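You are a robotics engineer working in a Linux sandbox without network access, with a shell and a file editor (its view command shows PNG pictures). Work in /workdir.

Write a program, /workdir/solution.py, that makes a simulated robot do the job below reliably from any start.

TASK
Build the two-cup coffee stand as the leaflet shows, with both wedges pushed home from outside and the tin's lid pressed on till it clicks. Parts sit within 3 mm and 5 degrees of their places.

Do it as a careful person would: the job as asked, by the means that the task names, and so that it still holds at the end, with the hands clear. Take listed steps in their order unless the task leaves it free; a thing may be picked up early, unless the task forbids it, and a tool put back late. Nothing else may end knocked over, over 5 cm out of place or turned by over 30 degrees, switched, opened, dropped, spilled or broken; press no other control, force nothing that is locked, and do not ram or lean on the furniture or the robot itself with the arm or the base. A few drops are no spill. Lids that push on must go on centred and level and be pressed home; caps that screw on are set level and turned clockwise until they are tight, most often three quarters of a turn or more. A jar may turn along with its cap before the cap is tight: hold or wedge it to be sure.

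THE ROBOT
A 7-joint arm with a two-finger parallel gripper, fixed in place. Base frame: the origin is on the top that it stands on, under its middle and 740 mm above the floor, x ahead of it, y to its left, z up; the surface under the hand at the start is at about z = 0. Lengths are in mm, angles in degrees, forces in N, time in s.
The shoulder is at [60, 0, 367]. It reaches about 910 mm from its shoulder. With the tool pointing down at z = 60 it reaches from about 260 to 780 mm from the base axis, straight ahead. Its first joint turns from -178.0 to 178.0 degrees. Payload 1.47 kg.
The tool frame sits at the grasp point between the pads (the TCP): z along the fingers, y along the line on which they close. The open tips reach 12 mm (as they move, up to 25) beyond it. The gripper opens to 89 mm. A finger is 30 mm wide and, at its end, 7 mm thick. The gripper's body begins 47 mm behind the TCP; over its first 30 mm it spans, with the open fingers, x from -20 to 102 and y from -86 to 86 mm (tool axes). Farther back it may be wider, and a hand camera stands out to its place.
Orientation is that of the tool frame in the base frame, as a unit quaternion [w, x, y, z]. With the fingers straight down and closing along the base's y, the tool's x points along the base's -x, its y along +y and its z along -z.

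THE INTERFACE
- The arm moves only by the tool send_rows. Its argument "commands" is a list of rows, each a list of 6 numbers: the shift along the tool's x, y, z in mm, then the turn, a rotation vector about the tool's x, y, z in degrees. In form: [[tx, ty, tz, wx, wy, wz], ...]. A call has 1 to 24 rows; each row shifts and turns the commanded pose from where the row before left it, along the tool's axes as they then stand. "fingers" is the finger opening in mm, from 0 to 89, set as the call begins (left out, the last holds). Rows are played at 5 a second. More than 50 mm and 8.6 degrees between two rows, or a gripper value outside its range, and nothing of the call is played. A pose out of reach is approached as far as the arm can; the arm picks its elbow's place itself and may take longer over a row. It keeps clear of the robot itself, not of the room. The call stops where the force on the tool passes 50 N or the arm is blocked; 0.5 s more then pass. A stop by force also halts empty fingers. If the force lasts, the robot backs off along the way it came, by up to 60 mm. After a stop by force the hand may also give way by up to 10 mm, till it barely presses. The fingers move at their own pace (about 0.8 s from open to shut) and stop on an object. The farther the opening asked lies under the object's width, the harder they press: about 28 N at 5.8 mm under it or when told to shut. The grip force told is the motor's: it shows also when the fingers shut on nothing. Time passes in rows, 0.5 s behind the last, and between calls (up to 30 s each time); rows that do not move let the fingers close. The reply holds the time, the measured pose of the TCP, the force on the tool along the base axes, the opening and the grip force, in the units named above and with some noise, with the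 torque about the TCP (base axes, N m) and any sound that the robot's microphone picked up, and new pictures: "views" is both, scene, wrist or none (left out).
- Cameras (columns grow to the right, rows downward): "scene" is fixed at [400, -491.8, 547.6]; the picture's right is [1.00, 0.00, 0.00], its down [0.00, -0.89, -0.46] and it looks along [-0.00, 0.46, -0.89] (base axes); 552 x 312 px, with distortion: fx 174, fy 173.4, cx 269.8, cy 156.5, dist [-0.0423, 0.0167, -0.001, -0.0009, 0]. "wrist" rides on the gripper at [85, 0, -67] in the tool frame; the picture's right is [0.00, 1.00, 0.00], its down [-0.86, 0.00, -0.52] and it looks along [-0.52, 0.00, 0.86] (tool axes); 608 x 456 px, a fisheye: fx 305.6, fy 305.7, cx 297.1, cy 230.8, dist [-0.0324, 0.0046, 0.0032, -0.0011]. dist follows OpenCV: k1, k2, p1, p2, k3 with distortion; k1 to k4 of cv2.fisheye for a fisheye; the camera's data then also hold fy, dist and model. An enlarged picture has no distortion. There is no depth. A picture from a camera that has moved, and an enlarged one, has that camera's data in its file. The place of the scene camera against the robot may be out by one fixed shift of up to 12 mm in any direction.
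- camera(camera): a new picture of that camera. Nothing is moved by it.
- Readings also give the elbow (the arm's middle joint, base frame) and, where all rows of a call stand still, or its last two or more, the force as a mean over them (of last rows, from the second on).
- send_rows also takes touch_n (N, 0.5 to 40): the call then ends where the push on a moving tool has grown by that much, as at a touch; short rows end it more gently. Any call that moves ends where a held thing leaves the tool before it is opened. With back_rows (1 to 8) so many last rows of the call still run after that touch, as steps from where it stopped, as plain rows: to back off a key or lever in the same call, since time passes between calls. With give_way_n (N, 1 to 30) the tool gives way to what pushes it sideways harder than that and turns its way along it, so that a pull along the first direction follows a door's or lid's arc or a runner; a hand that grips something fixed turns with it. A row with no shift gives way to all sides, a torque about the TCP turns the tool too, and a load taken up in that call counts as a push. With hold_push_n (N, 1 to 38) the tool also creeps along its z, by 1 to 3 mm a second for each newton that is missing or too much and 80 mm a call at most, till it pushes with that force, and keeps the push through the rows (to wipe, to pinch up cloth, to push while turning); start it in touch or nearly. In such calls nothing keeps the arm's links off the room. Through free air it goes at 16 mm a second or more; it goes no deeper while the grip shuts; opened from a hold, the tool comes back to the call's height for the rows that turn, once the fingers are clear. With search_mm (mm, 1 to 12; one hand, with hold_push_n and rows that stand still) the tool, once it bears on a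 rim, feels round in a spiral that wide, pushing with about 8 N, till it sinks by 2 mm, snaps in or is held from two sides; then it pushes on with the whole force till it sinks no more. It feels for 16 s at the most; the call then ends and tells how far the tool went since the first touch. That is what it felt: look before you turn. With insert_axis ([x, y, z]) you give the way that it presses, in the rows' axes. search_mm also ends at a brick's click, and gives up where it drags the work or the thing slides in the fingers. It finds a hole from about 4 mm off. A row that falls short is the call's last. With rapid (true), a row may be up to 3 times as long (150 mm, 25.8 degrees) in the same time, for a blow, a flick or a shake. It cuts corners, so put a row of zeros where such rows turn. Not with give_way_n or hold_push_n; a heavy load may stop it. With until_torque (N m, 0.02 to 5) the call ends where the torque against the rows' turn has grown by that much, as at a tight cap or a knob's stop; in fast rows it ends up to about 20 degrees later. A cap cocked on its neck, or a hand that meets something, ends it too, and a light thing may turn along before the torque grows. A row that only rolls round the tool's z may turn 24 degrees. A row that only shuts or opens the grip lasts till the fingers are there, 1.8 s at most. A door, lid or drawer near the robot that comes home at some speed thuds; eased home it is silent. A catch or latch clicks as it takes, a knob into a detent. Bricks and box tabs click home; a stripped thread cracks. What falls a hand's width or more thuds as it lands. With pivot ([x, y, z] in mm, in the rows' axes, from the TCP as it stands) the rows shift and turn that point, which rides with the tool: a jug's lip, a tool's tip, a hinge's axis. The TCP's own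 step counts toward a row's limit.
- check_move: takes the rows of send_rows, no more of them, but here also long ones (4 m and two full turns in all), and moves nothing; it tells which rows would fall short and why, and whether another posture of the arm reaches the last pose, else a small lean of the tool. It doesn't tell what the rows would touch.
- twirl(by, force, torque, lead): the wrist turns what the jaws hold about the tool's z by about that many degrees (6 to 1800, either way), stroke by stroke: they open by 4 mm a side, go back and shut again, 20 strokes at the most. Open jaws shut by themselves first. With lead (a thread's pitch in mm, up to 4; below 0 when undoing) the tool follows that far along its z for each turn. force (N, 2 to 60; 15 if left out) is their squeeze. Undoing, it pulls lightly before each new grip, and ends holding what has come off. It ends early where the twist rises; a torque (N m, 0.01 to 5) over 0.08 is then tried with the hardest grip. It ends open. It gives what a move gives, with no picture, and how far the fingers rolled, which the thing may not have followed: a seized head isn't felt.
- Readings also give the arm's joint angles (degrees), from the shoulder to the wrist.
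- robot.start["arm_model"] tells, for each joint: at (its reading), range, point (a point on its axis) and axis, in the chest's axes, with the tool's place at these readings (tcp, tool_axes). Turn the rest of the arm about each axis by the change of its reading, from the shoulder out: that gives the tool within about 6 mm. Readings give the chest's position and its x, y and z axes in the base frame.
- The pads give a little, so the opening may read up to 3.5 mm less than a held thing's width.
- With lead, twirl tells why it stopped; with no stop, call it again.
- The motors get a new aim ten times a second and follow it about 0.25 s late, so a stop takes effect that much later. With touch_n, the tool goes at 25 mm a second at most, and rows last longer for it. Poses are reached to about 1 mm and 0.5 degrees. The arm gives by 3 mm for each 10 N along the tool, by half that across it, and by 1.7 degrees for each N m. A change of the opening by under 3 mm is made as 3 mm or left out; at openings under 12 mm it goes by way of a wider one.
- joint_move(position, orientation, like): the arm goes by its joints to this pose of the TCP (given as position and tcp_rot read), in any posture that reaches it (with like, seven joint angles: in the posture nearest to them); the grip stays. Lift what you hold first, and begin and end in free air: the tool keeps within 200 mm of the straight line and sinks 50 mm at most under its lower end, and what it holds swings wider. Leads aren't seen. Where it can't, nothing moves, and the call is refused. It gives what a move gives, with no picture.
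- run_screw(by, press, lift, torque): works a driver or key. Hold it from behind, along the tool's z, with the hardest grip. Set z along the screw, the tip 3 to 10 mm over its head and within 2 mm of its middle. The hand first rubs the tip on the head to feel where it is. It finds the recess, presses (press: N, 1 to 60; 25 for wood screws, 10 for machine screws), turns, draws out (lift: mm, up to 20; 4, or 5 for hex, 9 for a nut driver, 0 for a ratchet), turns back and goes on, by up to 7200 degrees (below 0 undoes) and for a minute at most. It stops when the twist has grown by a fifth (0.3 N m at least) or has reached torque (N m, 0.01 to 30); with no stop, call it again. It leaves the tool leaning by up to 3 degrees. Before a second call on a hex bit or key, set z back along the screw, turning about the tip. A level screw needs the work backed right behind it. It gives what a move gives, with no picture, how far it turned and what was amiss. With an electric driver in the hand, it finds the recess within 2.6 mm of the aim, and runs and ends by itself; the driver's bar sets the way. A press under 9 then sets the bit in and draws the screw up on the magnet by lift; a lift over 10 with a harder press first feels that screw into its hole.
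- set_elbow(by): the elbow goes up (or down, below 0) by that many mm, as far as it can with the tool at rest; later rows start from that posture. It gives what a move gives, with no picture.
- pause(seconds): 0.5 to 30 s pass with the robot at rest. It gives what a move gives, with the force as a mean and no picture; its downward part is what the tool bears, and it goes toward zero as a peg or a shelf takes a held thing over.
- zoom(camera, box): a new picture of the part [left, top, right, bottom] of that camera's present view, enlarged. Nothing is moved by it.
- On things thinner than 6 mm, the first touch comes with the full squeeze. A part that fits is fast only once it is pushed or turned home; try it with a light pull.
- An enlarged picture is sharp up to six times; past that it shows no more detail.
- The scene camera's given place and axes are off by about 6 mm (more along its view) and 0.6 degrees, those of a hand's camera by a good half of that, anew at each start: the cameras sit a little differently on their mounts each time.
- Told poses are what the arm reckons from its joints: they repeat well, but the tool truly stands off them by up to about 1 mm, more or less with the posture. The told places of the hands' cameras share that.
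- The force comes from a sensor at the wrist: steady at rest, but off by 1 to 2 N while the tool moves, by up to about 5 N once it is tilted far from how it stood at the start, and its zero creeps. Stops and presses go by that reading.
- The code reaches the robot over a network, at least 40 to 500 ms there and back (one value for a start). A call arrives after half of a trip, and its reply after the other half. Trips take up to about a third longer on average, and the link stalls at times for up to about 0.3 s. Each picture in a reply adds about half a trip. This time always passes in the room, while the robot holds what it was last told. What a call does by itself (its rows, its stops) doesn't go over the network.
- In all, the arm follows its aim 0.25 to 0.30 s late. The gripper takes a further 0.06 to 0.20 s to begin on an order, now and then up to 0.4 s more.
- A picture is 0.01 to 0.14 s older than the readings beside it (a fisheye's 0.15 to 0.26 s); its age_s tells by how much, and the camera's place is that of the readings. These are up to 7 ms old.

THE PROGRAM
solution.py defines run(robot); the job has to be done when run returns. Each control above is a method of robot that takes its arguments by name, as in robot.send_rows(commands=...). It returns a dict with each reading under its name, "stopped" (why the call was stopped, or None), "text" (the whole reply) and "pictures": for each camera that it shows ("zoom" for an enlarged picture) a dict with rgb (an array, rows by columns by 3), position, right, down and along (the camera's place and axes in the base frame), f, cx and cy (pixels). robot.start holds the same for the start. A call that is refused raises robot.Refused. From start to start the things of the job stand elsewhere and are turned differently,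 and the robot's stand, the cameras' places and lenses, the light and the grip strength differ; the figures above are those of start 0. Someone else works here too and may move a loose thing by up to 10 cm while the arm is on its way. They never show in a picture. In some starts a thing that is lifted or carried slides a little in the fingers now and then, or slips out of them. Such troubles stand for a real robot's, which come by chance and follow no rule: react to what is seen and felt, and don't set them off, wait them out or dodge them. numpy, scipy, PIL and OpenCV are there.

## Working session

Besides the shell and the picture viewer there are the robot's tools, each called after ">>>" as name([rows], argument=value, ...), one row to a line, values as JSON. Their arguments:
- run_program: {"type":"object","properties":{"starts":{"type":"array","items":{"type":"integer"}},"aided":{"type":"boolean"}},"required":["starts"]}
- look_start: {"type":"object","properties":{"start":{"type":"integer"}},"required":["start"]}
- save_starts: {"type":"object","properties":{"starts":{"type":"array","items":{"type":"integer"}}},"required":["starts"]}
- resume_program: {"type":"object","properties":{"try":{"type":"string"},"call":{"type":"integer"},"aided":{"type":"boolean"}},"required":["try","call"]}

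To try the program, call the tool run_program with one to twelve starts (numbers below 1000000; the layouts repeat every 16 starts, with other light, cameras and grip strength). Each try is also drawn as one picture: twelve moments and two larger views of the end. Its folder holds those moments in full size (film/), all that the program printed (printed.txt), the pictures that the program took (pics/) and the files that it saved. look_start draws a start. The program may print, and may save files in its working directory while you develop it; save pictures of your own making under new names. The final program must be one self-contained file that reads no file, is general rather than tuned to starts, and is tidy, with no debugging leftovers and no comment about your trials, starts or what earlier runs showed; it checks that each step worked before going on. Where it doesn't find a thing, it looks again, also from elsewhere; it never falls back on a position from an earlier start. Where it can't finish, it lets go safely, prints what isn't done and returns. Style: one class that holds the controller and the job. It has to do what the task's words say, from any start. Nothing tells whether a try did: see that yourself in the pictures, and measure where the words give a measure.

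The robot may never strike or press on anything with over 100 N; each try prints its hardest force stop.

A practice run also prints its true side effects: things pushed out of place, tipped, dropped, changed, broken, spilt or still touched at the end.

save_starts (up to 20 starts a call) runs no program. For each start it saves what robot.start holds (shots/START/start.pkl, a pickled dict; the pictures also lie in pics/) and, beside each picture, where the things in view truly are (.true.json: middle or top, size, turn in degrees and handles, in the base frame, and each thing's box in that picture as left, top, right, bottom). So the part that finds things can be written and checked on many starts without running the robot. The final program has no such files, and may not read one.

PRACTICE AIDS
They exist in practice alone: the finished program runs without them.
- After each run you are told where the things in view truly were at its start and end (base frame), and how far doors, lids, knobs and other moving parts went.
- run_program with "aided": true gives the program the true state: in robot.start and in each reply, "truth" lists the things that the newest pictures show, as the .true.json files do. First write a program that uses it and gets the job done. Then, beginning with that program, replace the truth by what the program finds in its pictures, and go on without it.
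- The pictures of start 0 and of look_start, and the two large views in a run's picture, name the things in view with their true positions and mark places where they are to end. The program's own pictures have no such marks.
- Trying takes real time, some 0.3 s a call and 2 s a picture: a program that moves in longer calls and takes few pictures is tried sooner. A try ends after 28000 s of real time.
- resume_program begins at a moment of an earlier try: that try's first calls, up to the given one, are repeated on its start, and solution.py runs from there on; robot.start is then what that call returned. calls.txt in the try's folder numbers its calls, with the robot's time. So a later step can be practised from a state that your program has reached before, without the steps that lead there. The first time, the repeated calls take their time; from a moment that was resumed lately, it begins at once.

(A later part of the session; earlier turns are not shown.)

```bash
cd /workdir && ls && wc -l src/*.py && cat mk.sh && cat src/a_geometry.py
```

```text
__pycache__
basic.py
bench1.py
bench2.py
bench3.py
ed.py
eng.py
ikk.py
kin.py
log.sh
m1.py
m2.py
m3.py
m4.py
m5.py
m6.py
m7.py
m8.py
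m9.py
mk.sh
off2.py
offline.py
pics
runs
sheet.py
shots
solution.py
src
st.py
start0
tmp
tools.py
  443 src/a_geometry.py
  149 src/b2_colour.py
   98 src/b_vision.py
  442 src/c_class.py
  471 src/d_job.py
  107 src/dev.py
   56 src/dev_aided.py
   21 src/dev_collect.py
   45 src/dev_run.py
   19 src/dev_x1.py
   19 src/dev_x2.py
   17 src/dev_x3.py
   17 src/dev_x4.py
    4 src/z_run.py
 1908 total
#!/bin/bash
# usage: mk.sh 'RESUME=None;STOP=99;...' [files]
cd /workdir/src
{ cat a_geometry.py b_vision.py b2_colour.py c_class.py d_job.py; echo; echo "RESUME=None;STOP=99;VERBOSE=0;SAVE=1;LAYOUT=0;WATCH=None;EXTRA=[]"; echo "$1"
python - "$1" <<'P'
import sys,pickle,numpy as np
RESUME=None; exec(sys.argv[1])
if RESUME:
    print('STATE =',open(f'/workdir/runs/{RESUME[0]}/state{RESUME[1]}.pkl','rb').read())
    w=pickle.load(open('/workdir/shots/0/start.pkl','rb'))['pictures']['wrist']
    print('LENS =',{k:np.array(v).tolist() for k,v in w.items() if k!='rgb'})
P
cat dev.py ${2:-dev_run.py}; } > ../solution.py
python -m py_compile ../solution.py
"""Builds the two-cup coffee stand.

Every part is found by its colour, then measured by fitting its edges to enlarged pictures of the wrist camera,
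which is first calibrated on the stand's base. A part is measured again in the hand, felt into its seat, and
checked in a last picture. Lengths are in mm, angles in degrees; poses are 4 x 4 matrices in the base frame.
"""
from functools import lru_cache
from types import SimpleNamespace as Record

import cv2
import numpy as np
from numpy.linalg import inv, norm
from scipy.ndimage import gaussian_filter1d
from scipy.optimize import minimize
from scipy.spatial import ConvexHull
from scipy.spatial.transform import Rotation


# ---------------------------------------------------------------- poses

def pose(x=0, y=0, z=0, yaw=0, pitch=0, roll=0):
    T = np.eye(4)
    T[:3, :3] = Rotation.from_euler("ZYX", [yaw, pitch, roll], degrees=True).as_matrix()
    T[:3, 3] = x, y, z
    return T


def twist(six):
    """The pose made of a shift and a rotation vector."""
    T = np.eye(4)
    T[:3, :3] = Rotation.from_rotvec(six[3:], degrees=True).as_matrix()
    T[:3, 3] = six[:3]
    return T


def untwist(T):
    return np.r_[T[:3, 3], Rotation.from_matrix(T[:3, :3]).as_rotvec(degrees=True)]


def apply(T, points):
    return np.asarray(points, float) @ T[:3, :3].T + T[:3, 3]


def shifted(T, by):
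    T = T.copy()
    T[:3, 3] += by
    return T


def raised(T, by):
    return shifted(T, [0, 0, by])


def between(A, B, share):
    return A @ twist(share * untwist(inv(A) @ B))


def turned(T, frame, angle):
    """The pose, turned about the z axis of a frame."""
    return frame @ pose(yaw=angle) @ inv(frame) @ T


def yaw_of(T):
    return np.degrees(np.arctan2(T[1, 0], T[0, 0]))


def tilt_of(T):
    return np.degrees(np.arccos(np.clip(T[2, 2], -1, 1)))


def wrap(angle):
    return (angle + 180) % 360 - 180


def unit(vectors):
    return vectors / (norm(vectors, axis=-1, keepdims=True) + 1e-12)


def pointing_down(yaw, lean=0):
    """The tool's attitude: camera towards yaw + 180, wrist leaning towards the camera's side."""
    return pose(yaw=yaw, pitch=-lean) @ np.diag([-1., 1., -1., 1.])


def rows_along(start, goal, pace):
    """The rows of send_rows for a straight move."""
    step = untwist(inv(start) @ goal)
    count = int(max(1, np.ceil(norm(step[:3]) / pace), np.ceil(norm(step[3:]) / 8)))
    stops = [between(start, goal, i / count) for i in range(count + 1)]
    return [untwist(inv(a) @ b).tolist() for a, b in zip(stops, stops[1:])]


# ---------------------------------------------------------------- shapes

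def ring(radius, z, x=0, y=0, sides=48):
    angles = np.arange(sides) * 2 * np.pi / sides
    return np.c_[x + radius * np.cos(angles), y + radius * np.sin(angles), np.full(sides, z)]


def lathe(*profile, sides=48):
    return np.vstack([ring(radius, z, sides=sides) for radius, z in profile])


def rect(x0, x1, y0, y1, z, chamfer=0):
    c = chamfer
    corners = [(x0 + c, y0), (x1 - c, y0), (x1, y0 + c), (x1, y1 - c), (x1 - c, y1), (x0 + c, y1), (x0, y1 - c),
               (x0, y0 + c)]
    return np.array([(x, y, z) for x, y in corners[::1 if chamfer else 2]], float)


def box(x0, x1, y0, y1, z0, z1, chamfer=0):
    return np.vstack([rect(x0, x1, y0, y1, z0, chamfer), rect(x0, x1, y0, y1, z1, chamfer)])


def prism(profile, half_width):
    return np.array([(x, side * half_width, z) for x, z in profile for side in (-1, 1)], float)


def depth_outside(points, planes):
    return (points @ planes[:, :3].T + planes[:, 3]).max(axis=1)


def solid(pieces, rims=(), step=1.5):
    """A shape of convex pieces and rims of holes, with points along its edges and the faces that meet there."""
    edges, planes = [], []
    for owner, corners in enumerate(pieces):
        hull = ConvexHull(corners)
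        planes.append(np.unique(hull.equations.round(4), axis=0))
        normals = hull.equations[:, :3]
        for face, (triangle, neighbours) in enumerate(zip(hull.simplices, hull.neighbors)):
            for opposite, other in enumerate(neighbours):
                if other > face and normals[face] @ normals[other] < 0.9999:
                    a, b = corners[np.delete(triangle, opposite)]
                    edges.append([*a, *b, *normals[face], *normals[other], owner])
    for rim in rims:
        up = unit(np.cross(rim[0] - rim.mean(0), rim[1] - rim.mean(0)))
        edges += [[*a, *b, *up, *unit(np.cross(up, b - a)), -1] for a, b in zip(rim, np.roll(rim, -1, 0))]
    edges = np.array(edges)
    counts = np.maximum(1, np.round(norm(edges[:, 3:6] - edges[:, :3], axis=1) / step)).astype(int)
    share = np.concatenate([(np.arange(n) + 0.5) / n for n in counts])[:, None]
    edges = np.repeat(edges, counts, axis=0)
    points = edges[:, :3] * (1 - share) + edges[:, 3:6] * share
    keep = np.ones(len(points), bool)
    for owner, piece in enumerate(planes):
        keep &= np.isin(edges[:, 12], (owner, -1)) | (depth_outside(points, piece) > 0.2)
    edges, corners = edges[keep], np.vstack(pieces)
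    middle = (corners.min(0) + corners.max(0)) / 2
    centre = np.average([piece.mean(0) for piece in pieces], axis=0, weights=[ConvexHull(piece).volume for piece in pieces])
    return Record(points=points[keep], along=unit(edges[:, 3:6] - edges[:, :3]), face=edges[:, 6:9],
                  other_face=edges[:, 9:12], rim=edges[:, 12] < 0, planes=planes, pieces=pieces, corners=corners,
                  middle=middle, radius=norm(corners - middle, axis=1).max(), centre=centre)


def lowest(shape, T):
    return apply(T, shape.corners)[:, 2].min()


def highest(shape, T):
    return apply(T, shape.corners)[:, 2].max()


def grounded(shape, T):
    """The pose with the same attitude in which the shape stands on the floor, its middle over the origin."""
    return shifted(T, -np.r_[apply(T, shape.middle)[:2], lowest(shape, T)])


def apart(shape, A, B):
    """How far the shape's middle goes from one pose to the other."""
    return norm(apply(A, shape.middle) - apply(B, shape.middle))


def hidden(points, eye, planes, margin):
    """Which points the convex piece, grown by margin, hides from the eye."""
    slope = (eye - points) @ planes[:, :3].T
    cut = (margin - points @ planes[:, :3].T - planes[:, 3]) / np.where(np.abs(slope) < 1e-9, 1e-9, slope)
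    return np.where(slope < 0, cut, 0).max(1).clip(min=0) < np.where(slope >= 0, cut, 1).min(1).clip(max=1)


def gap(shape_a, A, shape_b, B, enough):
    """About how far two shapes are apart, up to enough."""
    least = enough
    if norm(apply(A, shape_a.middle) - apply(B, shape_b.middle)) > shape_a.radius + shape_b.radius + enough:
        return least
    for one, other, T in ((shape_a, shape_b, inv(B) @ A), (shape_b, shape_a, inv(A) @ B)):
        points = apply(T, one.points[::1 + len(one.points) // 700])
        for corners, planes in zip(other.pieces, other.planes):
            near = points[((points > corners.min(0) - least) & (points < corners.max(0) + least)).all(1)]
            if len(near):
                least = min(least, depth_outside(near, planes).min())
    return least


def tip_reach(opening):
    """How far the finger tips stand beyond the TCP."""
    return 55 * np.sqrt(1 - (0.645 - (89 - opening) / 110) ** 2) - 29.6


@lru_cache(None)
def hand_shape(opening, with_camera=True):
    tip, y = tip_reach(opening), opening / 2
    linkage = [(y + 2, tip - 42), (y + 16, tip - 42), (y + 43, tip - 72), (y + 43, tip - 86), (30, -95), (20, -55)]
    finger = [box(-15, 15, y, y + 7, tip - 42, tip), box(-9, 9, y + 7, y + 12.5, tip - 45, tip - 10),
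              prism(linkage, 13)[:, [1, 0, 2]]]
    pieces = finger + [piece * [1, -1, 1] for piece in finger]
    pieces.append(np.vstack([rect(-23, 23, -51, 51, -49), rect(-36, 36, -54, 54, -150), rect(-38, 38, -38, 38, -170)]))
    if with_camera:
        pieces += [prism([(36, -135), (36, -115), (72, -78), (92, -62), (104, -72), (112, -95), (90, -108)], 16),
                   box(-62, -33, -22, 22, -128, -84), lathe((46, -170), (46, -295), sides=12)]
    return solid(pieces, step=5)


def fingertips_shape():
    """The tips of the wide open fingers, exact enough to calibrate the camera on."""
    finger = [box(-14, 14, 44.9, 47, -24, 10.7), box(-15, 15, 47, 52.7, -24, 11.2), box(-9, 9, 52.7, 57.5, -24, 1.5)]
    shape = solid(finger + [piece * [1, -1, 1] for piece in finger], step=0.7)
    x, y, z = np.abs(shape.points[:, 0]), np.abs(shape.points[:, 1]), shape.points[:, 2]
    keep = (x > 10) & (y > 52.6) & (z > 3) | (y > 47.1) & (z > 11.1) | (y < 45) & ((z > 10.6) | (shape.points[:, 0] < 0) & (z > -18))
    for name in ("points", "along", "face", "other_face", "rim"):
        setattr(shape, name, getattr(shape, name)[keep])
    return shape


# The parts' own axes are those they have on the stand: x to its back, z up.
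def base_shape():
    rims = [ring(36.5, 0, -18, y) for y in (-10, 80)] + [rect(4.4, 39.6, y - 9.6, y + 9.6, 0) for y in (-65, 135)]
    return solid([box(-67.5, 67.5, -165, 165, -25, 0, 8)], rims + [ring(28.2, 0, -24, -126), ring(5.8, 0, 40, -126, 24)])


def board_shape():
    rims = [ring(26.5, 14, -15.5, y) for y in (-45, 45)] + [rect(1, 30, y - 9.6, y + 9.6, 14) for y in (-100, 100)]
    return solid([box(-57.5, 57.5, -130, 130, 0, 14, 7)], rims + [rect(35, 42, -20.5, 20.5, 14)])


def upright_shape():
    pieces = [box(-17, 17, -9, 9, -16, 0), prism([(-29, 0), (-29, 23), (-17, 51.5), (29, 51.5), (29, 0)], 9),
              box(-17, 29, -9, 9, 51.5, 107), prism([(-17, 107), (-29, 137), (-29, 161.5), (11.5, 161.5), (11.5, 107)], 9),
              box(11.5, 20.6, -9, 9, 107, 133.4), box(20.6, 29, -9, 9, 107, 161.5),
              np.vstack([box(-23, 5, -9, 9, 161.5, 199), rect(-20.5, 2.5, -6.5, 6.5, 203)])]
    hole = np.array([(-14.6, 9, 174.3), (-14.6, 9, 189.3), (-3.6, 9, 189.3), (-3.6, 9, 174.3)])
    return solid(pieces, [hole, hole[::-1] * [1, -1, 1]])


def crest_shape():
    arc = [(45 * np.cos(a), 7.4 + 39.7 * np.sin(a)) for a in np.linspace(0, np.pi, 15)]
    return solid([prism([(-45, 0), (45, 0)] + arc, 3)[:, [1, 0, 2]], box(-3, 3, -20, 20, -12, 0)])


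def cup_shape():
    handle = [apply(pose(-27 - 19 * np.sin(a), 0, 33 + 17 * np.cos(a), pitch=90 - np.degrees(a)), ring(2.9, 0, sides=12))
              for a in np.linspace(0.1, np.pi - 0.1, 13)]
    return solid([lathe((27.5, 0), (28, 58)), np.vstack(handle)], [ring(24.9, 58)])


def sock_shape():
    handle = np.vstack([ring(r, x, 9, 0, 16) for r, x in ((4, -40), (6, -43), (6, -77), (4, -80))])[:, [2, 1, 0]]
    return solid([lathe((27, 0), (27, 3), (24, 4.5)), handle], [ring(19.4, 4.5)])


SHAPES = {
    "base": base_shape(),
    "dish": solid([lathe((34, 0), (35, 15))], [ring(31.9, 15)]),
    "cup": cup_shape(),
    "tin": solid([lathe((27, 0), (27, 62))], [ring(23.9, 62)]),
    "scoop": solid([lathe((5, 0), (5, 81), sides=24),
                    lathe((17, -4.9), (15, 5.1), (7.9, 11.2), sides=32)[:, [2, 1, 0]] + [0, 0, 97.6]]),
    "lid": solid([lathe((28, 6), (28, 10.2)), lathe((8, 10.2), (10.1, 26.2), (3, 28), sides=24),
                  lathe((23, 0), (23.5, 6))]),
    "upright": upright_shape(),
    "rail": solid([box(-4, 4, -126, 126, 20, 48), box(-4, 4, -90.5, 90.5, 0, 20), box(-4, 4, 109.5, 126, 0, 20),
                   box(-4, 4, -126, -109.5, 0, 20)]),
    "board": board_shape(),
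    "wedge": solid([box(-15.8, -0.2, -6.8, 6.8, 0.2, 23.8),
                    np.vstack([prism([(-1, 0), (-1, 12.8), (29.1, 0), (29.1, 9.6)], 5.1), prism([(36.2, 0), (36.2, 7.1)], 3)])],
                   step=1),
    "crest": crest_shape(),
    "collar": solid([lathe((30, 12), (30, 21)), lathe((24.7, 0), (26, 12))], [ring(22.9, 21), ring(22.9, 0)[::-1]]),
    "sock": sock_shape(),
    "parts rack": solid([box(-20, 100, -140, 140, -12, 10)], step=5),
    "sock rack": solid([box(-34, 34, -100, 100, -12, 0), box(-34, 34, -100, -84, -110, -12),
                        box(-34, 34, 84, 100, -110, -12)], step=5),
    "robot": solid([box(-142, 152, -142, 232, 62, 112), box(-110, 110, -100, 190, 0, 62),
                    lathe((70, 112), (70, 430), sides=16) + [60, 0, 0]], step=8),
    "leaflet and wall": solid([prism([(130, -12), (250, 310), (330, 310), (330, -12)], 225) - [0, 80, 0],
                               box(315, 330, -1100, 400, -12, 800)], step=20),
}
FINGERTIPS = fingertips_shape()
ROUND = ("dish", "tin", "lid", "collar")
LOOSE = ("board", "lid", "tin", "cup", "cup", "dish", "dish", "collar", "collar", "wedge", "wedge")
TURNS = {**dict.fromkeys(ROUND, (0,)), **dict.fromkeys(("cup", "sock"), (0, 4, -4, 8, -8)), "wedge": (0, 8, -8, 16, -16)}
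BASE_TOP = 27.8
SHOULDER = np.array([60., 0., 367.])

# The points of the table over which the camera looks for things.
SCAN = [(270, y) for y in (150, -100, -350, -600)]

# The racks and what they hold, seen from the rack.
RACKS = {
    "full parts rack": [("parts rack", pose()), ("rail", pose()), ("scoop", pose(70, -112, -7)),
                        ("crest", pose(70, -40, 12.5)), ("upright", pose(65, 35, 10.5)), ("upright", pose(65, 100, 10.5))],
    "full sock rack": [("sock rack", pose()), ("sock", pose(y=-43)), ("sock", pose(y=43))],
}
SHAPES.update({rack: solid([apply(T, piece) for kind, T in held for piece in SHAPES[kind].pieces])
               for rack, held in RACKS.items()})

# Each part's kind and its place, seen from the middle of the base's top, in the leaflet's order.
STEPS = [
    ("dish", pose(-18, 80, -3.3)), ("dish", pose(-18, -10, -3.3)),
    ("cup", pose(-18, 80, -0.2)), ("cup", pose(-18, -10, -0.2)),
    ("tin", pose(-24, -126, -8)),
    ("scoop", pose(40, -126, -18)), ("lid", pose(-24, -126, 48)),
    ("upright", pose(22, -65, 0)), ("upright", pose(22, 135, 0)),
    ("rail", pose(38, 35, 113.5)),
    ("board", pose(-2.5, 35, 161.5)),
    ("wedge", pose(12.9, 144, 175.5, -90)), ("wedge", pose(12.9, -74, 175.5, 90)),
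    ("crest", pose(36, 35, 175.5)),
    ("collar", pose(-18, 80, 163.5)), ("collar", pose(-18, -10, 163.5)),
    ("sock", pose(-18, 80, 184.5)), ("sock", pose(-18, -10, 184.5)),
]

# What each kind goes into, if not the base.
HOLDERS = {"cup": "dish", "lid": "tin", "wedge": "upright", "crest": "board", "collar": "board", "sock": "collar"}
WITH_PLAY = ("cup", "sock")

# How a kind goes in: from what height over its seat, below what height nothing can catch it any more, the height of
# its leading end in its own axes, the push that sends it home, how far the hand may lean then, and how far it may be
# left to drop because the fingers reach below its flange.
FITS = {kind: Record(**dict(zip(("depth", "inside", "lead", "push", "lean", "drop"), values))) for kind, values in {
    "dish": (3.5, 1.8, 0, 4, 0, 0),
    "cup": (12, 5, 0, 4, 25, 0),
    "tin": (8, 5, 0, 8, 25, 0),
    "scoop": (18, 14, 0, 6, 60, 0),
    "lid": (6, 4.5, 0, 38, 0, 0),
    "upright": (16, 11, -16, 10, 60, 0),
    "rail": (48, 22, 10, 10, 60, 0),
    "board": (42, 30, 0, 10, 0, 0),
    "wedge": (2, 0, 0, 3, 0, 0),
    "crest": (12, 8, -12, 10, 60, 0),
    "collar": (12, 8.5, 0, 10, 0, 6),
    "sock": (92, 10, 0, 4, 60, 0),
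}.items()}
SEARCH = [(0, 0), (0, 0)] + [spot[:2] for radius, sides in ((0.8, 6), (1.6, 10)) for spot in ring(radius, 0, sides=sides)]


# ---------------------------------------------------------------- grips

AROUND = range(0, 360, 15)
SKEWS = (0, 20, -20)


def pinches(point, width, depths, yaws, cost=0, leans=(0, -12, 12, -22, 22, -30, 30, -38, 38, -46, 46, -54, -62), skews=(0,)):
    """Ways to pinch a part at a point where it is so wide, with the finger tips so far past that point.

    A skew pinch closes aslant, and turns the part by so much.
    """
    return [Record(frame=pose(*point, yaw + skew), width=width, depth=depth, lean=lean,
                   aligned=pose(*point, skew) @ inv(pose(*point)),
                   cost=cost + abs(lean) / 3 + 8 * shallow + 4 * rank * (len(yaws) == 2) + 2 * abs(skew))
            for rank, yaw in enumerate(yaws) for shallow, depth in enumerate(depths) for lean in leans for skew in skews]


PINCHES = {
    "dish": pinches((0, 0, 13), 70, (8.7,), AROUND),
    "cup": pinches((0, 0, 42), 56, (12,), (0, 180)) + pinches((0, 0, 42), 56, (12,), AROUND, 30),
    "tin": pinches((0, 0, 44), 54, (12,), AROUND),
    "scoop": pinches((3.1, 0, 97), 16, (19,), (90, -90)) + pinches((0, 0, 55), 10, (8,), AROUND, 30),
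    "lid": pinches((0, 0, 22), 20, (10,), AROUND) + pinches((0, 0, 8), 56, (8,), AROUND, 50),
    "upright": (pinches((-9, 0, 185), 18, (15,), (180, 0)) + pinches((-9, 0, 180), 28, (12,), (90, -90), 30)
                + pinches((6, 0, 85), 46, (12,), (90, -90), 25)),
    "rail": pinches((0, 30, 38), 8, (16,), (-90,)) + pinches((0, -30, 38), 8, (16,), (90,)),
    "board": (pinches((-15.5, 0, 8), 46, (6,), (180, 0), leans=(0,))
              + [pinch for x, z, lean in ((6, 9.5, 25), (9, 11, 35), (10.5, 12.5, 45)) for side in (-1, 1)
                 for pinch in pinches((-15.5 + side * x, 0, z), 41, (0,), (90 - 90 * side,), 2 * side + 2, (lean,))]),
    "wedge": (pinches((-8, 0, 14), 14, (11.5,), (180, 0), skews=SKEWS) + pinches((-8, 0, 25), 16, (10.5, 6), (90, -90), 12, skews=SKEWS)
              + [pinch for x in (-17, 1) for pinch in pinches((x, 0, 18), 14, (8,), (180, 0), 14, skews=SKEWS)]
              + [pinch for x in (19, 28) for pinch in pinches((x, 0, 7), 10, (5,), (180, 0), 16, skews=SKEWS)]),
    "crest": pinches((0, 0, 30), 6, (16,), (90, -90)),
    "collar": pinches((0, 0, 17), 60, (10, 4), AROUND),
    "sock": pinches((-60, 0, 9), 12, (19, 9), (180, 0)),
}


def grips_for(kind, T):
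    """The ways to hold a part that lies at T, each as deep as the surface under it allows; the best first.

    Those that are not final serve only to fetch it to a better spot, or to set it upright.
    """
    grips, floor = [], 0 if kind == "sock" else lowest(SHAPES[kind], T)
    for number, pinch in enumerate(PINCHES[kind]):
        frame = T @ pinch.frame
        if abs(frame[2, 1]) > 0.14:
            continue
        down = unit(frame[2, 1] * frame[:3, 1] - [0, 0, 1])
        frame[:3, :3] = np.c_[np.cross(frame[:3, 1], down), frame[:3, 1], down]
        sine, cosine, height = abs(np.sin(np.radians(pinch.lean))), np.cos(np.radians(pinch.lean)), frame[2, 3] - floor - 1.5
        depth = min(pinch.depth, height / (sine + cosine))
        aside = np.sign(pinch.lean) * max(0, 15 - (height - depth * cosine) / (sine + 1e-9))
        tool = inv(T) @ frame @ pose(pitch=-pinch.lean) @ pose(-aside, 0, depth - tip_reach(pinch.width - 2))
        final = 180 - tilt_of(tool) < FITS[kind].lean + 8 and np.allclose(pinch.aligned, pose())
        grips.append(Record(T=tool, aligned=pinch.aligned, width=pinch.width, opening=pinch.width + 16, lean=pinch.lean,
                            number=number, final=final, cost=pinch.cost + 30 * (not final)))
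    return sorted(grips, key=lambda grip: grip.cost)


def fits_round(kind, grip):
    """Whether the hand meets the part with its pads only. The board is held inside its holes."""
    return kind == "board" or gap(hand_shape(grip.width + 3), grip.T, SHAPES[kind], grip.aligned, 1) > 0.3


def way_down(shape, T, grip):
    """How to let go of a part, turned about its pinch, so that it comes to rest as upright as it can; and the cost."""
    if tilt_of(T) < 10:
        return grounded(shape, pose(yaw=yaw_of(T))), 0
    poses = [grounded(shape, T @ grip.T @ pose(pitch=turn) @ inv(grip.T)) for turn in range(0, 360, 5)]
    heights, count = [apply(at, shape.centre)[2] for at in poses], len(poses)

    def settled(i):
        lower = min(i % count, (i - 1) % count, (i + 1) % count, key=heights.__getitem__)
        return lower if lower == i else settled(lower)

    options = []
    for i, at in enumerate(poses):
        hand, lean = hand_shape(grip.width), 180 - tilt_of(at @ grip.T)
        drop = max(0, 1.5 - lowest(hand, at @ grip.T), 10 - apply(at @ grip.T, hand.pieces[-3])[:, 2].min())
        tilt = max(tilt_of(poses[settled(i + slack)]) for slack in (-2, 0, 2))
        if lean < 66:
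            options.append((tilt + drop + abs(wrap(5 * (i - settled(i)))) / 4 + lean / 10, i, drop))
    cost, i, drop = min(options)
    return raised(poses[i], drop), cost


@lru_cache(None)
def rests(kind):
    """The attitudes in which a kind can lie on a level surface."""
    shape, found = SHAPES[kind], []
    hull = ConvexHull(shape.corners).equations
    heights = -(hull[:, :3] @ shape.centre + hull[:, 3])
    for height, down in sorted(zip(heights, hull[:, :3]), key=lambda pair: pair[0]):
        foot = shape.centre + height * down
        if kind in ROUND:
            down = np.array([norm(down[:2]), 0, down[2]])
        if depth_outside(foot[None], hull)[0] < 0.2 and all(down @ other < 0.93 for other in found):
            found.append(down)
    return [grounded(shape, twist(np.r_[0, 0, 0, Rotation.align_vectors([[0, 0, -1]], [down])[0].as_rotvec(degrees=True)]))
            for down in found]
```

```bash
cd /workdir && cat src/c_class.py
```

```text
class CoffeeStand:
    """The controller and the job."""

    def __init__(self, robot):
        self.robot = robot
        model = robot.start["arm_model"]
        chest = np.array(robot.start["chest position"], float)
        self.arm = Record(axes=unit(np.array(model["axis"], float)), points=np.array(model["point"]) + chest,
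                          at=np.array(model["at"]), limits=np.array(model["range"]), tool=pose(*(model["tcp"] + chest)))
        self.arm.tool[:3, :3] = Rotation.from_matrix(np.array(model["tool_axes"]).T).as_matrix()
        self.sounds = []
        self.note(robot.start)
        self.aim = self.tool
        self.fisheye = robot.start["pictures"]["wrist"]
        self.mount = inv(self.tool) @ camera_pose(self.fisheye)
        self.calibrated = False
        self.camera_error = np.zeros(6)
        self.surroundings = [self.thing("robot", pose())]
        self.things = []
        self.base = None
        self.clutter = 260
        self.held = None

    @staticmethod
    def thing(kind, T):
        """A thing at the pose T. Its place is told from the base; its seat is where it was put in, so many times."""
        return Record(kind=kind, shape=SHAPES[kind], T=T, place=None, seat=None, tries=0)

    # ------------------------------------------------------------ the arm's reach

    def forward(self, joints):
        """The tool's pose at these joint angles, and a point on each joint's axis and its direction."""
        T, points, axes = np.eye(4), [], []
        turns = Rotation.from_rotvec(self.arm.axes * (joints - self.arm.at)[:, None], degrees=True).as_matrix()
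        for axis, point, turn in zip(self.arm.axes, self.arm.points, turns):
            points.append(apply(T, point))
            axes.append(T[:3, :3] @ axis)
            link = np.eye(4)
            link[:3, :3], link[:3, 3] = turn, point - turn @ point
            T = T @ link
        return T @ self.arm.tool, np.array(points), np.array(axes)

    def posture(self, T):
        """Joint angles for a pose, with the elbow up and room left at every joint; None where there are none."""
        low, high = self.arm.limits.T
        wrist = apply(T, [0, 0, -247]) - SHOULDER
        bearing = np.degrees(np.arctan2(wrist[1], wrist[0]))
        joints = np.array([bearing, 0, 0, 125, 0, 45, wrap(bearing + 90 - yaw_of(T @ pose(yaw=90)) + 180)])
        joints = np.clip(joints, low + 10, high - 10)
        for _ in range(40):
            tool, points, axes = self.forward(joints)
            error = np.r_[T[:3, 3] - tool[:3, 3], 3.5 * untwist(T @ inv(tool))[3:]]
            jacobian = np.radians(np.vstack([np.cross(axes, tool[:3, 3] - points).T, 200 * axes.T]))
            wish = np.array([*joints[:2], 0, *joints[3:6], np.clip(joints[6], low[6] + 25, high[6] - 25)])
            weight = np.where(wish != joints, 0.01, 0)
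            step = np.linalg.solve(jacobian.T @ jacobian + np.diag(weight + 0.004),
                                   jacobian.T @ error + weight * (wish - joints))
            joints = np.clip(joints + step * min(1, 20 / np.abs(step).max()), low, high)
            if np.abs(step).max() < 0.2:
                break
        roomy = (np.minimum(joints - low, high - joints) > [10, 10, 10, 6, 60, 10, 12]).all()
        unfolded = norm((points[5] - SHOULDER)[:2]) > 145 and joints[3] > 44
        return joints if roomy and unfolded and norm(error) < 2 else None

    def within_reach(self, T):
        """The pose, moved to or from the shoulder as far as the arm needs."""
        outward = unit((T[:3, 3] - SHOULDER) * [1, 1, 0])
        if norm((T[:3, 3] - SHOULDER)[:2]) > 450:
            outward = -outward
        for way in range(0, 200, 15):
            if self.posture(shifted(T, way * outward)) is not None:
                return shifted(T, way * outward)
        return None

    def room(self, shape, T, others, enough=25):
        """The least gap between a shape and the other things."""
        for other in self.surroundings + others:
            enough = gap(shape, T, other.shape, other.T, enough)
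        return enough

    def others(self, part):
        return [thing for thing in self.things if thing is not part]

    # ------------------------------------------------------------ moves

    def note(self, reply):
        w, x, y, z = reply["tcp_rot"]
        self.tool = pose(*reply["position"])
        self.tool[:3, :3] = Rotation.from_quat([x, y, z, w]).as_matrix()
        self.width = reply["gripper_width"]
        self.force = np.array(reply["force"], float)
        self.reply = reply
        self.sounds.append(reply.get("heard"))

    def send(self, rows, **options):
        self.note(self.robot.send_rows(commands=rows, **options))
        self.carry_along()

    def carry_along(self):
        """Keeps the held part's pose up to date, and notices when it has left the fingers."""
        if self.held:
            self.held.part.T = self.tool @ self.held.T
            if self.width < self.held.width - max(2.5, 0.3 * self.held.width):
                part = self.held.part
                part.T, self.held, self.aim = self.held.origin, None, self.tool
                raise RuntimeError(f"the {part.kind} slipped out of the fingers")

    def move(self, goal, touch=None, pace=40):
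        """Moves straight to the goal, with touch only till the push has grown by so much. True if it got there."""
        start, rows = self.aim, rows_along(self.aim, goal, pace) + [[0.0] * 6]
        for first in range(0, len(rows), 24):
            self.send(rows[first:first + 24], **({"touch_n": touch} if touch else {}))
            if self.reply["stopped"] or norm(self.tool[:3, 3] - goal[:3, 3]) > 6 and first + 24 >= len(rows):
                way = goal[:3, 3] - start[:3, 3]
                self.aim = between(start, goal, np.clip((self.tool - start)[:3, 3] @ way / (way @ way + 1e-9), 0, 1))
                if norm((self.aim - self.tool)[:3, 3]) > 3:
                    self.aim = self.tool
                return False
        self.aim = goal
        return True

    def go(self, goal, touch=None, pace=40):
        """A move through what should be free air."""
        start = self.aim
        if goal is None:
            raise RuntimeError("a pose is out of reach")
        if not self.move(goal, touch, pace):
            reason = self.reply["stopped"] or "out of reach"
            self.move(shifted(self.aim, 15 * unit((start - goal)[:3, 3])))
            raise RuntimeError(f"a move ended early: {reason}")

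    def feasible(self, rows):
        return "fall short" not in self.robot.check_move(commands=rows)["text"]

    def fingers(self, opening):
        self.send([[0.0] * 6] * 2, fingers=float(np.clip(opening, 0, 89)))

    def hang(self, T):
        """How far the hand and what it holds reach below the TCP."""
        points = hand_shape(20).corners
        if self.held:
            points = np.vstack([points, apply(self.held.T, self.held.part.shape.corners)])
        return T[2, 3] - apply(T, points)[:, 2].min()

    def travel(self, goal):
        """Goes to a pose in free air, over everything that stands near the way."""
        if goal is None:
            raise RuntimeError("a pose is out of reach")
        start, way, height = self.aim[:2, 3], (goal - self.aim)[:2, 3], self.clutter
        for thing in self.others(self.held and self.held.part):
            middle = apply(thing.T, thing.shape.middle)[:2]
            nearest = start + way * np.clip((middle - start) @ way / (way @ way + 1e-9), 0, 1)
            if norm(middle - nearest) < 170 + thing.shape.radius:
                height = max(height, highest(thing.shape, thing.T))
        height += 35 + max(self.hang(self.aim), self.hang(goal))
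        up, over = (self.within_reach(raised(T, max(0, height - T[2, 3]))) for T in (self.aim, goal))
        if up is not None and up[2, 3] > self.aim[2, 3] + 1:
            self.go(up)
        self.swing(over)
        if norm(over - goal) > 0.01:
            self.go(goal)

    def swing(self, goal, tries=2):
        """Goes by the joints; where the arm finds no way, in two halves."""
        joints = None if goal is None else self.posture(goal)
        if joints is None:
            raise RuntimeError("a pose is out of reach")
        x, y, z, w = Rotation.from_matrix(goal[:3, :3]).as_quat()
        try:
            self.note(self.robot.joint_move(position=goal[:3, 3].tolist(), orientation=[w, x, y, z], like=joints.tolist()))
        except self.robot.Refused as refusal:
            if norm((goal - self.aim)[:3, 3]) < 250 and self.feasible(rows_along(self.aim, goal, 150)):
                self.go(goal, pace=30)
                return
            if not tries:
                raise RuntimeError(f"the arm finds no way: {refusal}") from None
            half = self.forward((joints + self.reply["joint angles"]) / 2)[0]
            half = self.within_reach(raised(half, max(0, min(goal[2, 3], self.aim[2, 3]) - half[2, 3])))
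            if half is not None:
                self.swing(half, tries - 1)
            self.swing(goal, tries - 1)
            return
        self.aim = self.tool if self.reply["stopped"] else goal
        self.carry_along()
        if self.reply["stopped"]:
            raise RuntimeError(f"a move ended early: {self.reply['stopped']}")

    # ------------------------------------------------------------ looking

    def snap(self, centre=None, radius=None):
        """A picture of the wrist camera: the whole, or enlarged to show so much round a point."""
        if centre is None:
            picture = self.robot.camera(camera="wrist")["pictures"]["wrist"]
        else:
            camera = self.tool @ self.mount @ twist(self.camera_error)
            height, width = self.fisheye["rgb"].shape[:2]
            half = np.clip(self.fisheye["f"] * np.arctan(radius / norm(centre - camera[:3, 3])), 30, 200)
            u, v = np.clip(project(self.fisheye, camera, centre), half, [width - 1 - half, height - 1 - half])
            corners = [int(u - half), int(v - half), int(u + half), int(v + half)]
            picture = self.robot.zoom(camera="wrist", box=corners)["pictures"]["zoom"]
        told = camera_pose(picture)
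        return Record(lens=picture, rgb=picture["rgb"], log=np.log(picture["rgb"].astype(np.float32) + 25), told=told,
                      camera=told @ twist(self.camera_error), width=self.width,
                      tool=told @ inv(self.mount) if self.calibrated else self.tool)

    def close_up(self, part, margin=8):
        return self.snap(apply(part.T, part.shape.middle), part.shape.radius + margin)

    def viewpoint(self, point, yaw, lean, distance):
        """The tool's pose that shows a point from so far, a little over the picture's middle."""
        T = pointing_down(yaw, lean)
        sight = (T @ self.mount)[:3, :3] @ [0, -0.17, 0.985]
        return shifted(T, point - distance * sight - apply(T, self.mount[:3, 3]))

    def lookout(self, point, side=0):
        """The tool's pose that has the camera high over a point, with side more to one side; None if out of reach."""
        offset = point - SHOULDER
        bearing, reach = np.degrees(np.arctan2(offset[1], offset[0])), norm(offset[:2])
        lean = np.interp(reach, [150, 450, 800], [10, -15, -40]) if not side else np.interp(reach, [500, 800], [0, -20])
        goal = self.viewpoint(point, bearing + 180 + side, lean, 330)
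        for height in (260, 300, 340):
            T = self.within_reach(raised(goal, max(0, height + self.hang(goal) - goal[2, 3])))
            if T is not None and self.room(hand_shape(89), T, [], 15) >= 15:
                return T
        return None

    def views_of(self, point, radius):
        """Enlarged pictures of what lies round a point, from two sides that show it."""
        def screened(goal):
            eye = apply(goal, self.mount[:3, 3])
            return any(hidden(apply(inv(thing.T), [point + 20 * unit(eye - point)]), apply(inv(thing.T), eye), planes, 0)[0]
                       for thing in self.surroundings + self.things for planes in thing.shape.planes)

        views, goals = [], [self.lookout(point, side) for side in (40, -40, 100, -100, 0, 150, -150)]
        for goal in sorted((goal for goal in goals if goal is not None), key=screened)[:2]:
            self.travel(goal)
            views.append(self.snap(point, radius))
        return views

    def blockers(self, part, view):
        hand = hand_shape(round(view.width + (2 if self.held else 0)), False)
        return [(hand, view.tool, 1.5)] + [(other.shape, other.T, 0.7) for other in self.others(part)]

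    def fit(self, part, T, views, frame, spread, doubts=(1.5, 1, 0.7, 0.5, 0.35, 0.3), finger_views=()):
        """Moves a pose till the part's edges lie on those of the views; gives it and how well they then match.

        The pose changes in the axes of frame, in each of its six ways by about spread at most.
        With views of the open fingers, the camera's place on the hand is fitted too.
        """
        start, change, error, calibrate = T, np.zeros(6), self.camera_error.copy(), bool(finger_views)
        stiffness = 1 / np.maximum(np.r_[spread, np.array([8, 8, 8, 1, 1, 1]) * calibrate], 1e-4) ** 2
        for turn, doubt in enumerate(doubts):
            if turn % 3 == 0:
                outlines = [(view, 1, *outline(part.shape, T, view, self.blockers(part, view))) for view in views]
                outlines += [(view, 0, *outline(FINGERTIPS, view.tool, view, [])) for view in finger_views]
            slopes, offsets, strengths, weights = [], [], [], []
            for view, moves, points, across, along in outlines:
                if len(points) < 25:
                    continue
                at = T if moves else view.tool
                points, across, along = apply(at, points), across @ at[:3, :3].T, along @ at[:3, :3].T
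                offset, strength = edge_offsets(view, points, across, along, doubt)
                slopes.append(np.hstack([moves * levers(points, across, frame), -levers(points, across, view.camera)]))
                offsets.append(offset)
                strengths.append(strength)
                weights.append(np.full(len(points), (400 if moves else 1200) / len(points)))
            if not slopes:
                return start, 0.0
            slopes, (offsets, strengths, weights) = np.vstack(slopes), map(np.concatenate, (offsets, strengths, weights))
            weights *= strengths / (strengths + 0.1) * np.exp(-0.5 * (offsets / doubt) ** 2)
            step = np.zeros(12)
            for _ in range(4):
                trust = weights / (1 + ((offsets - slopes @ step) / (0.5 * doubt)) ** 2)
                step = np.linalg.solve(slopes.T @ (slopes * trust[:, None]) + np.diag(stiffness),
                                       slopes.T @ (trust * offsets) - stiffness * np.r_[change, error * calibrate])
            change += step[:6]
            T = frame @ twist(change) @ inv(frame) @ start
            if calibrate:
                self.camera_error = error = error + step[6:]
                for view in [*views, *finger_views]:
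                    view.camera = view.told @ twist(error)
        matched = np.clip(strengths / 0.045 - 1, 0, 1) * (np.abs(offsets - slopes @ step) < 0.4)
        return T, evenly(slopes[:, [0, 1, 5]]) @ matched

    def search(self, part, view, seeds, frame, reach):
        """The likeliest few poses of a part that lies like one of the seeds, but shifted in frame's xy plane."""
        maps, scale = edge_maps(view, norm(apply(seeds[0], part.shape.middle) - view.camera[:3, 3]) / view.lens["f"])
        steps = np.arange(-reach, reach + 0.1, 1.0)
        shifts = np.stack(np.meshgrid(steps, steps), -1).reshape(-1, 2)
        blockers, found = self.blockers(part, view), []
        for T in seeds:
            points, across, _ = outline(part.shape, T, view, blockers)
            if len(points) < 25:
                continue
            every = 1 + len(points) // 200
            points, across = apply(T, points[::every]), across[::every] @ T[:3, :3].T
            pixels = project(view.lens, view.camera, points)
            normal, by_x, by_y = (project(view.lens, view.camera, points + way) - pixels
                                  for way in (across, frame[:3, 0], frame[:3, 1]))
            direction = np.round(np.arctan2(normal[:, 1], normal[:, 0]) * 8 / np.pi).astype(int) % 8
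            moved = (pixels + 0.5 + shifts[:, None, :1] * by_x + shifts[:, None, 1:] * by_y) * scale
            u, v = np.moveaxis(np.clip(moved, 0, np.array(maps.shape[:0:-1]) - 1).astype(int), -1, 0)
            scores = maps[direction, v, u] @ evenly(across @ frame[:3, :2]) - 0.03 * norm(shifts, axis=1) / reach
            for rank in range(2):
                best = scores.argmax()
                found.append((scores[best] - 0.03 * rank, shifted(T, frame[:3, :2] @ shifts[best])))
                scores[norm(shifts - shifts[best], axis=1) < 2.5] = -1
        return [T for _, T in sorted(found, key=lambda pair: -pair[0])[:min(3 + len(seeds), 12)]]

    def measure(self, part, view, reach=0, turns=(0,), spread=(3, 3, 0, 0, 0, 3), frame=None, least=0.42):
        """Updates a part's pose from a view, searching so far round it. False if its edges are not there."""
        frame = pose(*apply(part.T, part.shape.middle)) if frame is None else frame
        starts = self.search(part, view, [turned(part.T, frame, turn) for turn in turns], frame, reach) if reach else []
        fits = [self.fit(part, T, [view], frame, spread) for T in [part.T] + starts]
        T, score = max(fits, key=lambda fit: fit[1] + 0.02 * (fit is fits[0]))
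        self.last_fit = Record(T=T, share=score)
        if score < least:
            return False
        part.T = T
        return True

    def calibrate(self):
        """Finds how the camera truly sits on the hand, from views of the fingers and of the base all round."""
        base, views, finger_views = self.base, [], []
        offset = base.T[:3, 3] - SHOULDER
        bearing = np.degrees(np.arctan2(offset[1], offset[0]))
        for side, lean, distance in ((-125, -20, 330), (-50, 0, 350), (15, 20, 380), (115, -15, 340)):
            goal = self.within_reach(self.viewpoint(base.T[:3, 3], bearing + 180 + side, lean, distance))
            if goal is None:
                continue
            self.travel(goal)
            self.fingers(89)
            views += [self.snap(apply(base.T, [0, y, 0]), 112) for y in (-80, 80)]
            finger_views.append(self.snap())
        self.mount = twist(np.mean([untwist(inv(view.tool) @ view.told) for view in finger_views]
                                   + [untwist(self.mount)], axis=0))
        for view in finger_views:
            view.tool = view.told @ inv(self.mount)
        best = Record(share=0, T=base.T, error=np.zeros(6))
        for start in (pose(), pose(), pose(4, 4), pose(-4, -4), pose(4, -4), pose(-4, 4)):
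            T, share = self.fit(base, best.T @ start, views, best.T, (20, 20, 0.2, 0, 0, 5),
                                (5, 5, 4, 3, 3, 2, 2, 1.5, 1, 1, 0.7, 0.5, 0.4, 0.3, 0.3), finger_views)
            if share > best.share + 0.01:
                best = Record(share=share, T=pose(*T[:2, 3], BASE_TOP, yaw_of(T)), error=self.camera_error)
            if best.share > 0.7 and start[0, 3]:
                break
        self.last_fit = best
        self.calibrated = best.share > 0.45
        base.T, self.camera_error = best.T, best.error * self.calibrated
        return self.calibrated

    # ------------------------------------------------------------ finding

    def scan(self, points, side=0):
        """Whole pictures from over these points of the table."""
        views = []
        self.fingers(89)
        for point in points:
            goal = self.lookout(np.r_[point, 0], side)
            if goal is not None:
                self.travel(goal)
                views.append(self.snap())
                views[-1].colours = colour_maps(views[-1].rgb)
        return views

    def confirm(self, part):
        """Looks from above whether a part is about where it is thought to be, and measures it."""
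        if not self.calibrated:
            return self.calibrate()
        goal = self.lookout(apply(part.T, part.shape.middle))
        if goal is None:
            return False
        self.travel(goal)
        turns = np.array(TURNS.get(part.kind, (0, 1.5, -1.5)))
        turns = np.r_[turns, turns + 180] if part.kind == "wedge" else turns
        return self.measure(part, self.close_up(part, 22), reach=12, turns=turns, least=0.25 if part.kind in RACKS else 0.42)

    def discover(self, kind, views):
        """Finds a standing thing by its colours, in the views or else in new ones, and makes sure of it by its edges."""
        part = self.thing(kind, pose())
        self.base = self.base or part
        for side in (None, 0, 60, -60):
            views = views if side is None else self.scan(SCAN, side)
            for view in views:
                view.camera = view.told @ twist(self.camera_error)
            for part.T in likely_poses(kind, views, self.things):
                if self.confirm(part):
                    return part
        raise RuntimeError(f"the {kind} is nowhere to be seen")

    def survey(self):
        """Finds the base, the two racks with what they hold, and the loose parts."""
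        views = self.scan(SCAN)
        self.things.append(self.discover("base", views))
        for name, held in RACKS.items():
            rack = self.discover(name, views)
            self.things += [self.thing(kind, rack.T @ place) for kind, place in held]
        self.surroundings.append(self.thing("leaflet and wall", self.things[1].T))
        self.clutter = 120
        for kind in LOOSE:
            self.things.append(self.discover(kind, views))
        self.map_table()

    def map_table(self):
        """Notes where there is known to be table: among all the things, and among the small loose ones."""
        self.table, self.field = (
            np.insert(ConvexHull(np.vstack([ring(40, 0, *thing.T[:2, 3], 8)[:, :2] for thing in things])).equations, 2, 0, 1)
            for things in (self.things, [thing for thing in self.things if thing.kind in LOOSE[1:]]))

    def make_out(self, part, point, ways, reach):
        """Measures a part that lies near a point in one of these ways, each a list of poses. False if it is not there."""
        views, frame = self.views_of(point, part.shape.radius + reach + 5), pose(*point)
        best, found = 0.5, None
        for seeds in ways if len(views) == 2 else ():
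            for first, second in (views, views[::-1]):
                for start in self.search(part, first, seeds, frame, reach)[:4]:
                    T, score = self.fit(part, start, [first], frame, (3, 3, 0.7, 1, 1, 3))
                    if score > max(0.35, 2 * best - 1):
                        T, other = self.fit(part, T, [second], frame, (1, 1, 0.7, 1, 1, 1))
                        if (score + other) / 2 > best and other > 0.35:
                            best, found = (score + other) / 2, T
        self.last_fit = Record(T=found, share=best, views=views)
        part.T = part.T if found is None else found
        return found is not None

    def find_again(self, part, near, stood=True):
        """Finds a part that has fallen or been moved near a point: where it stood, in its seat, or lying anyhow."""
        for T in [part.T] * stood + ([] if part.place is None else [self.base.T @ part.place]):
            middle = apply(T, part.shape.middle)
            if norm((middle - near)[:2]) < 60 + part.shape.radius / 2 and self.make_out(part, middle, [[T]], 8):
                return
        yaws = np.linspace(0, 360, int(2 * part.shape.radius), endpoint=False)
        for points, side in ([near[:2]], 0), ([near[:2]], 70), ([near[:2]], -70), (SCAN, 0), (SCAN, 60), (SCAN, -60):
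            found = patches(part.kind, self.scan(points, side), self.others(part))
            for point, height in sorted(found, key=lambda patch: norm((patch[0] - near)[:2]))[:4]:
                ways = [[pose(*point, yaw) @ rest for yaw in (yaws[:1] if part.kind in ROUND and abs(rest[2, 2]) > 0.99 else yaws)]
                        for rest in rests(part.kind)]
                if self.make_out(part, point + [0, 0, height], ways, 22):
                    return
        raise RuntimeError(f"the {part.kind} is nowhere to be seen")
```

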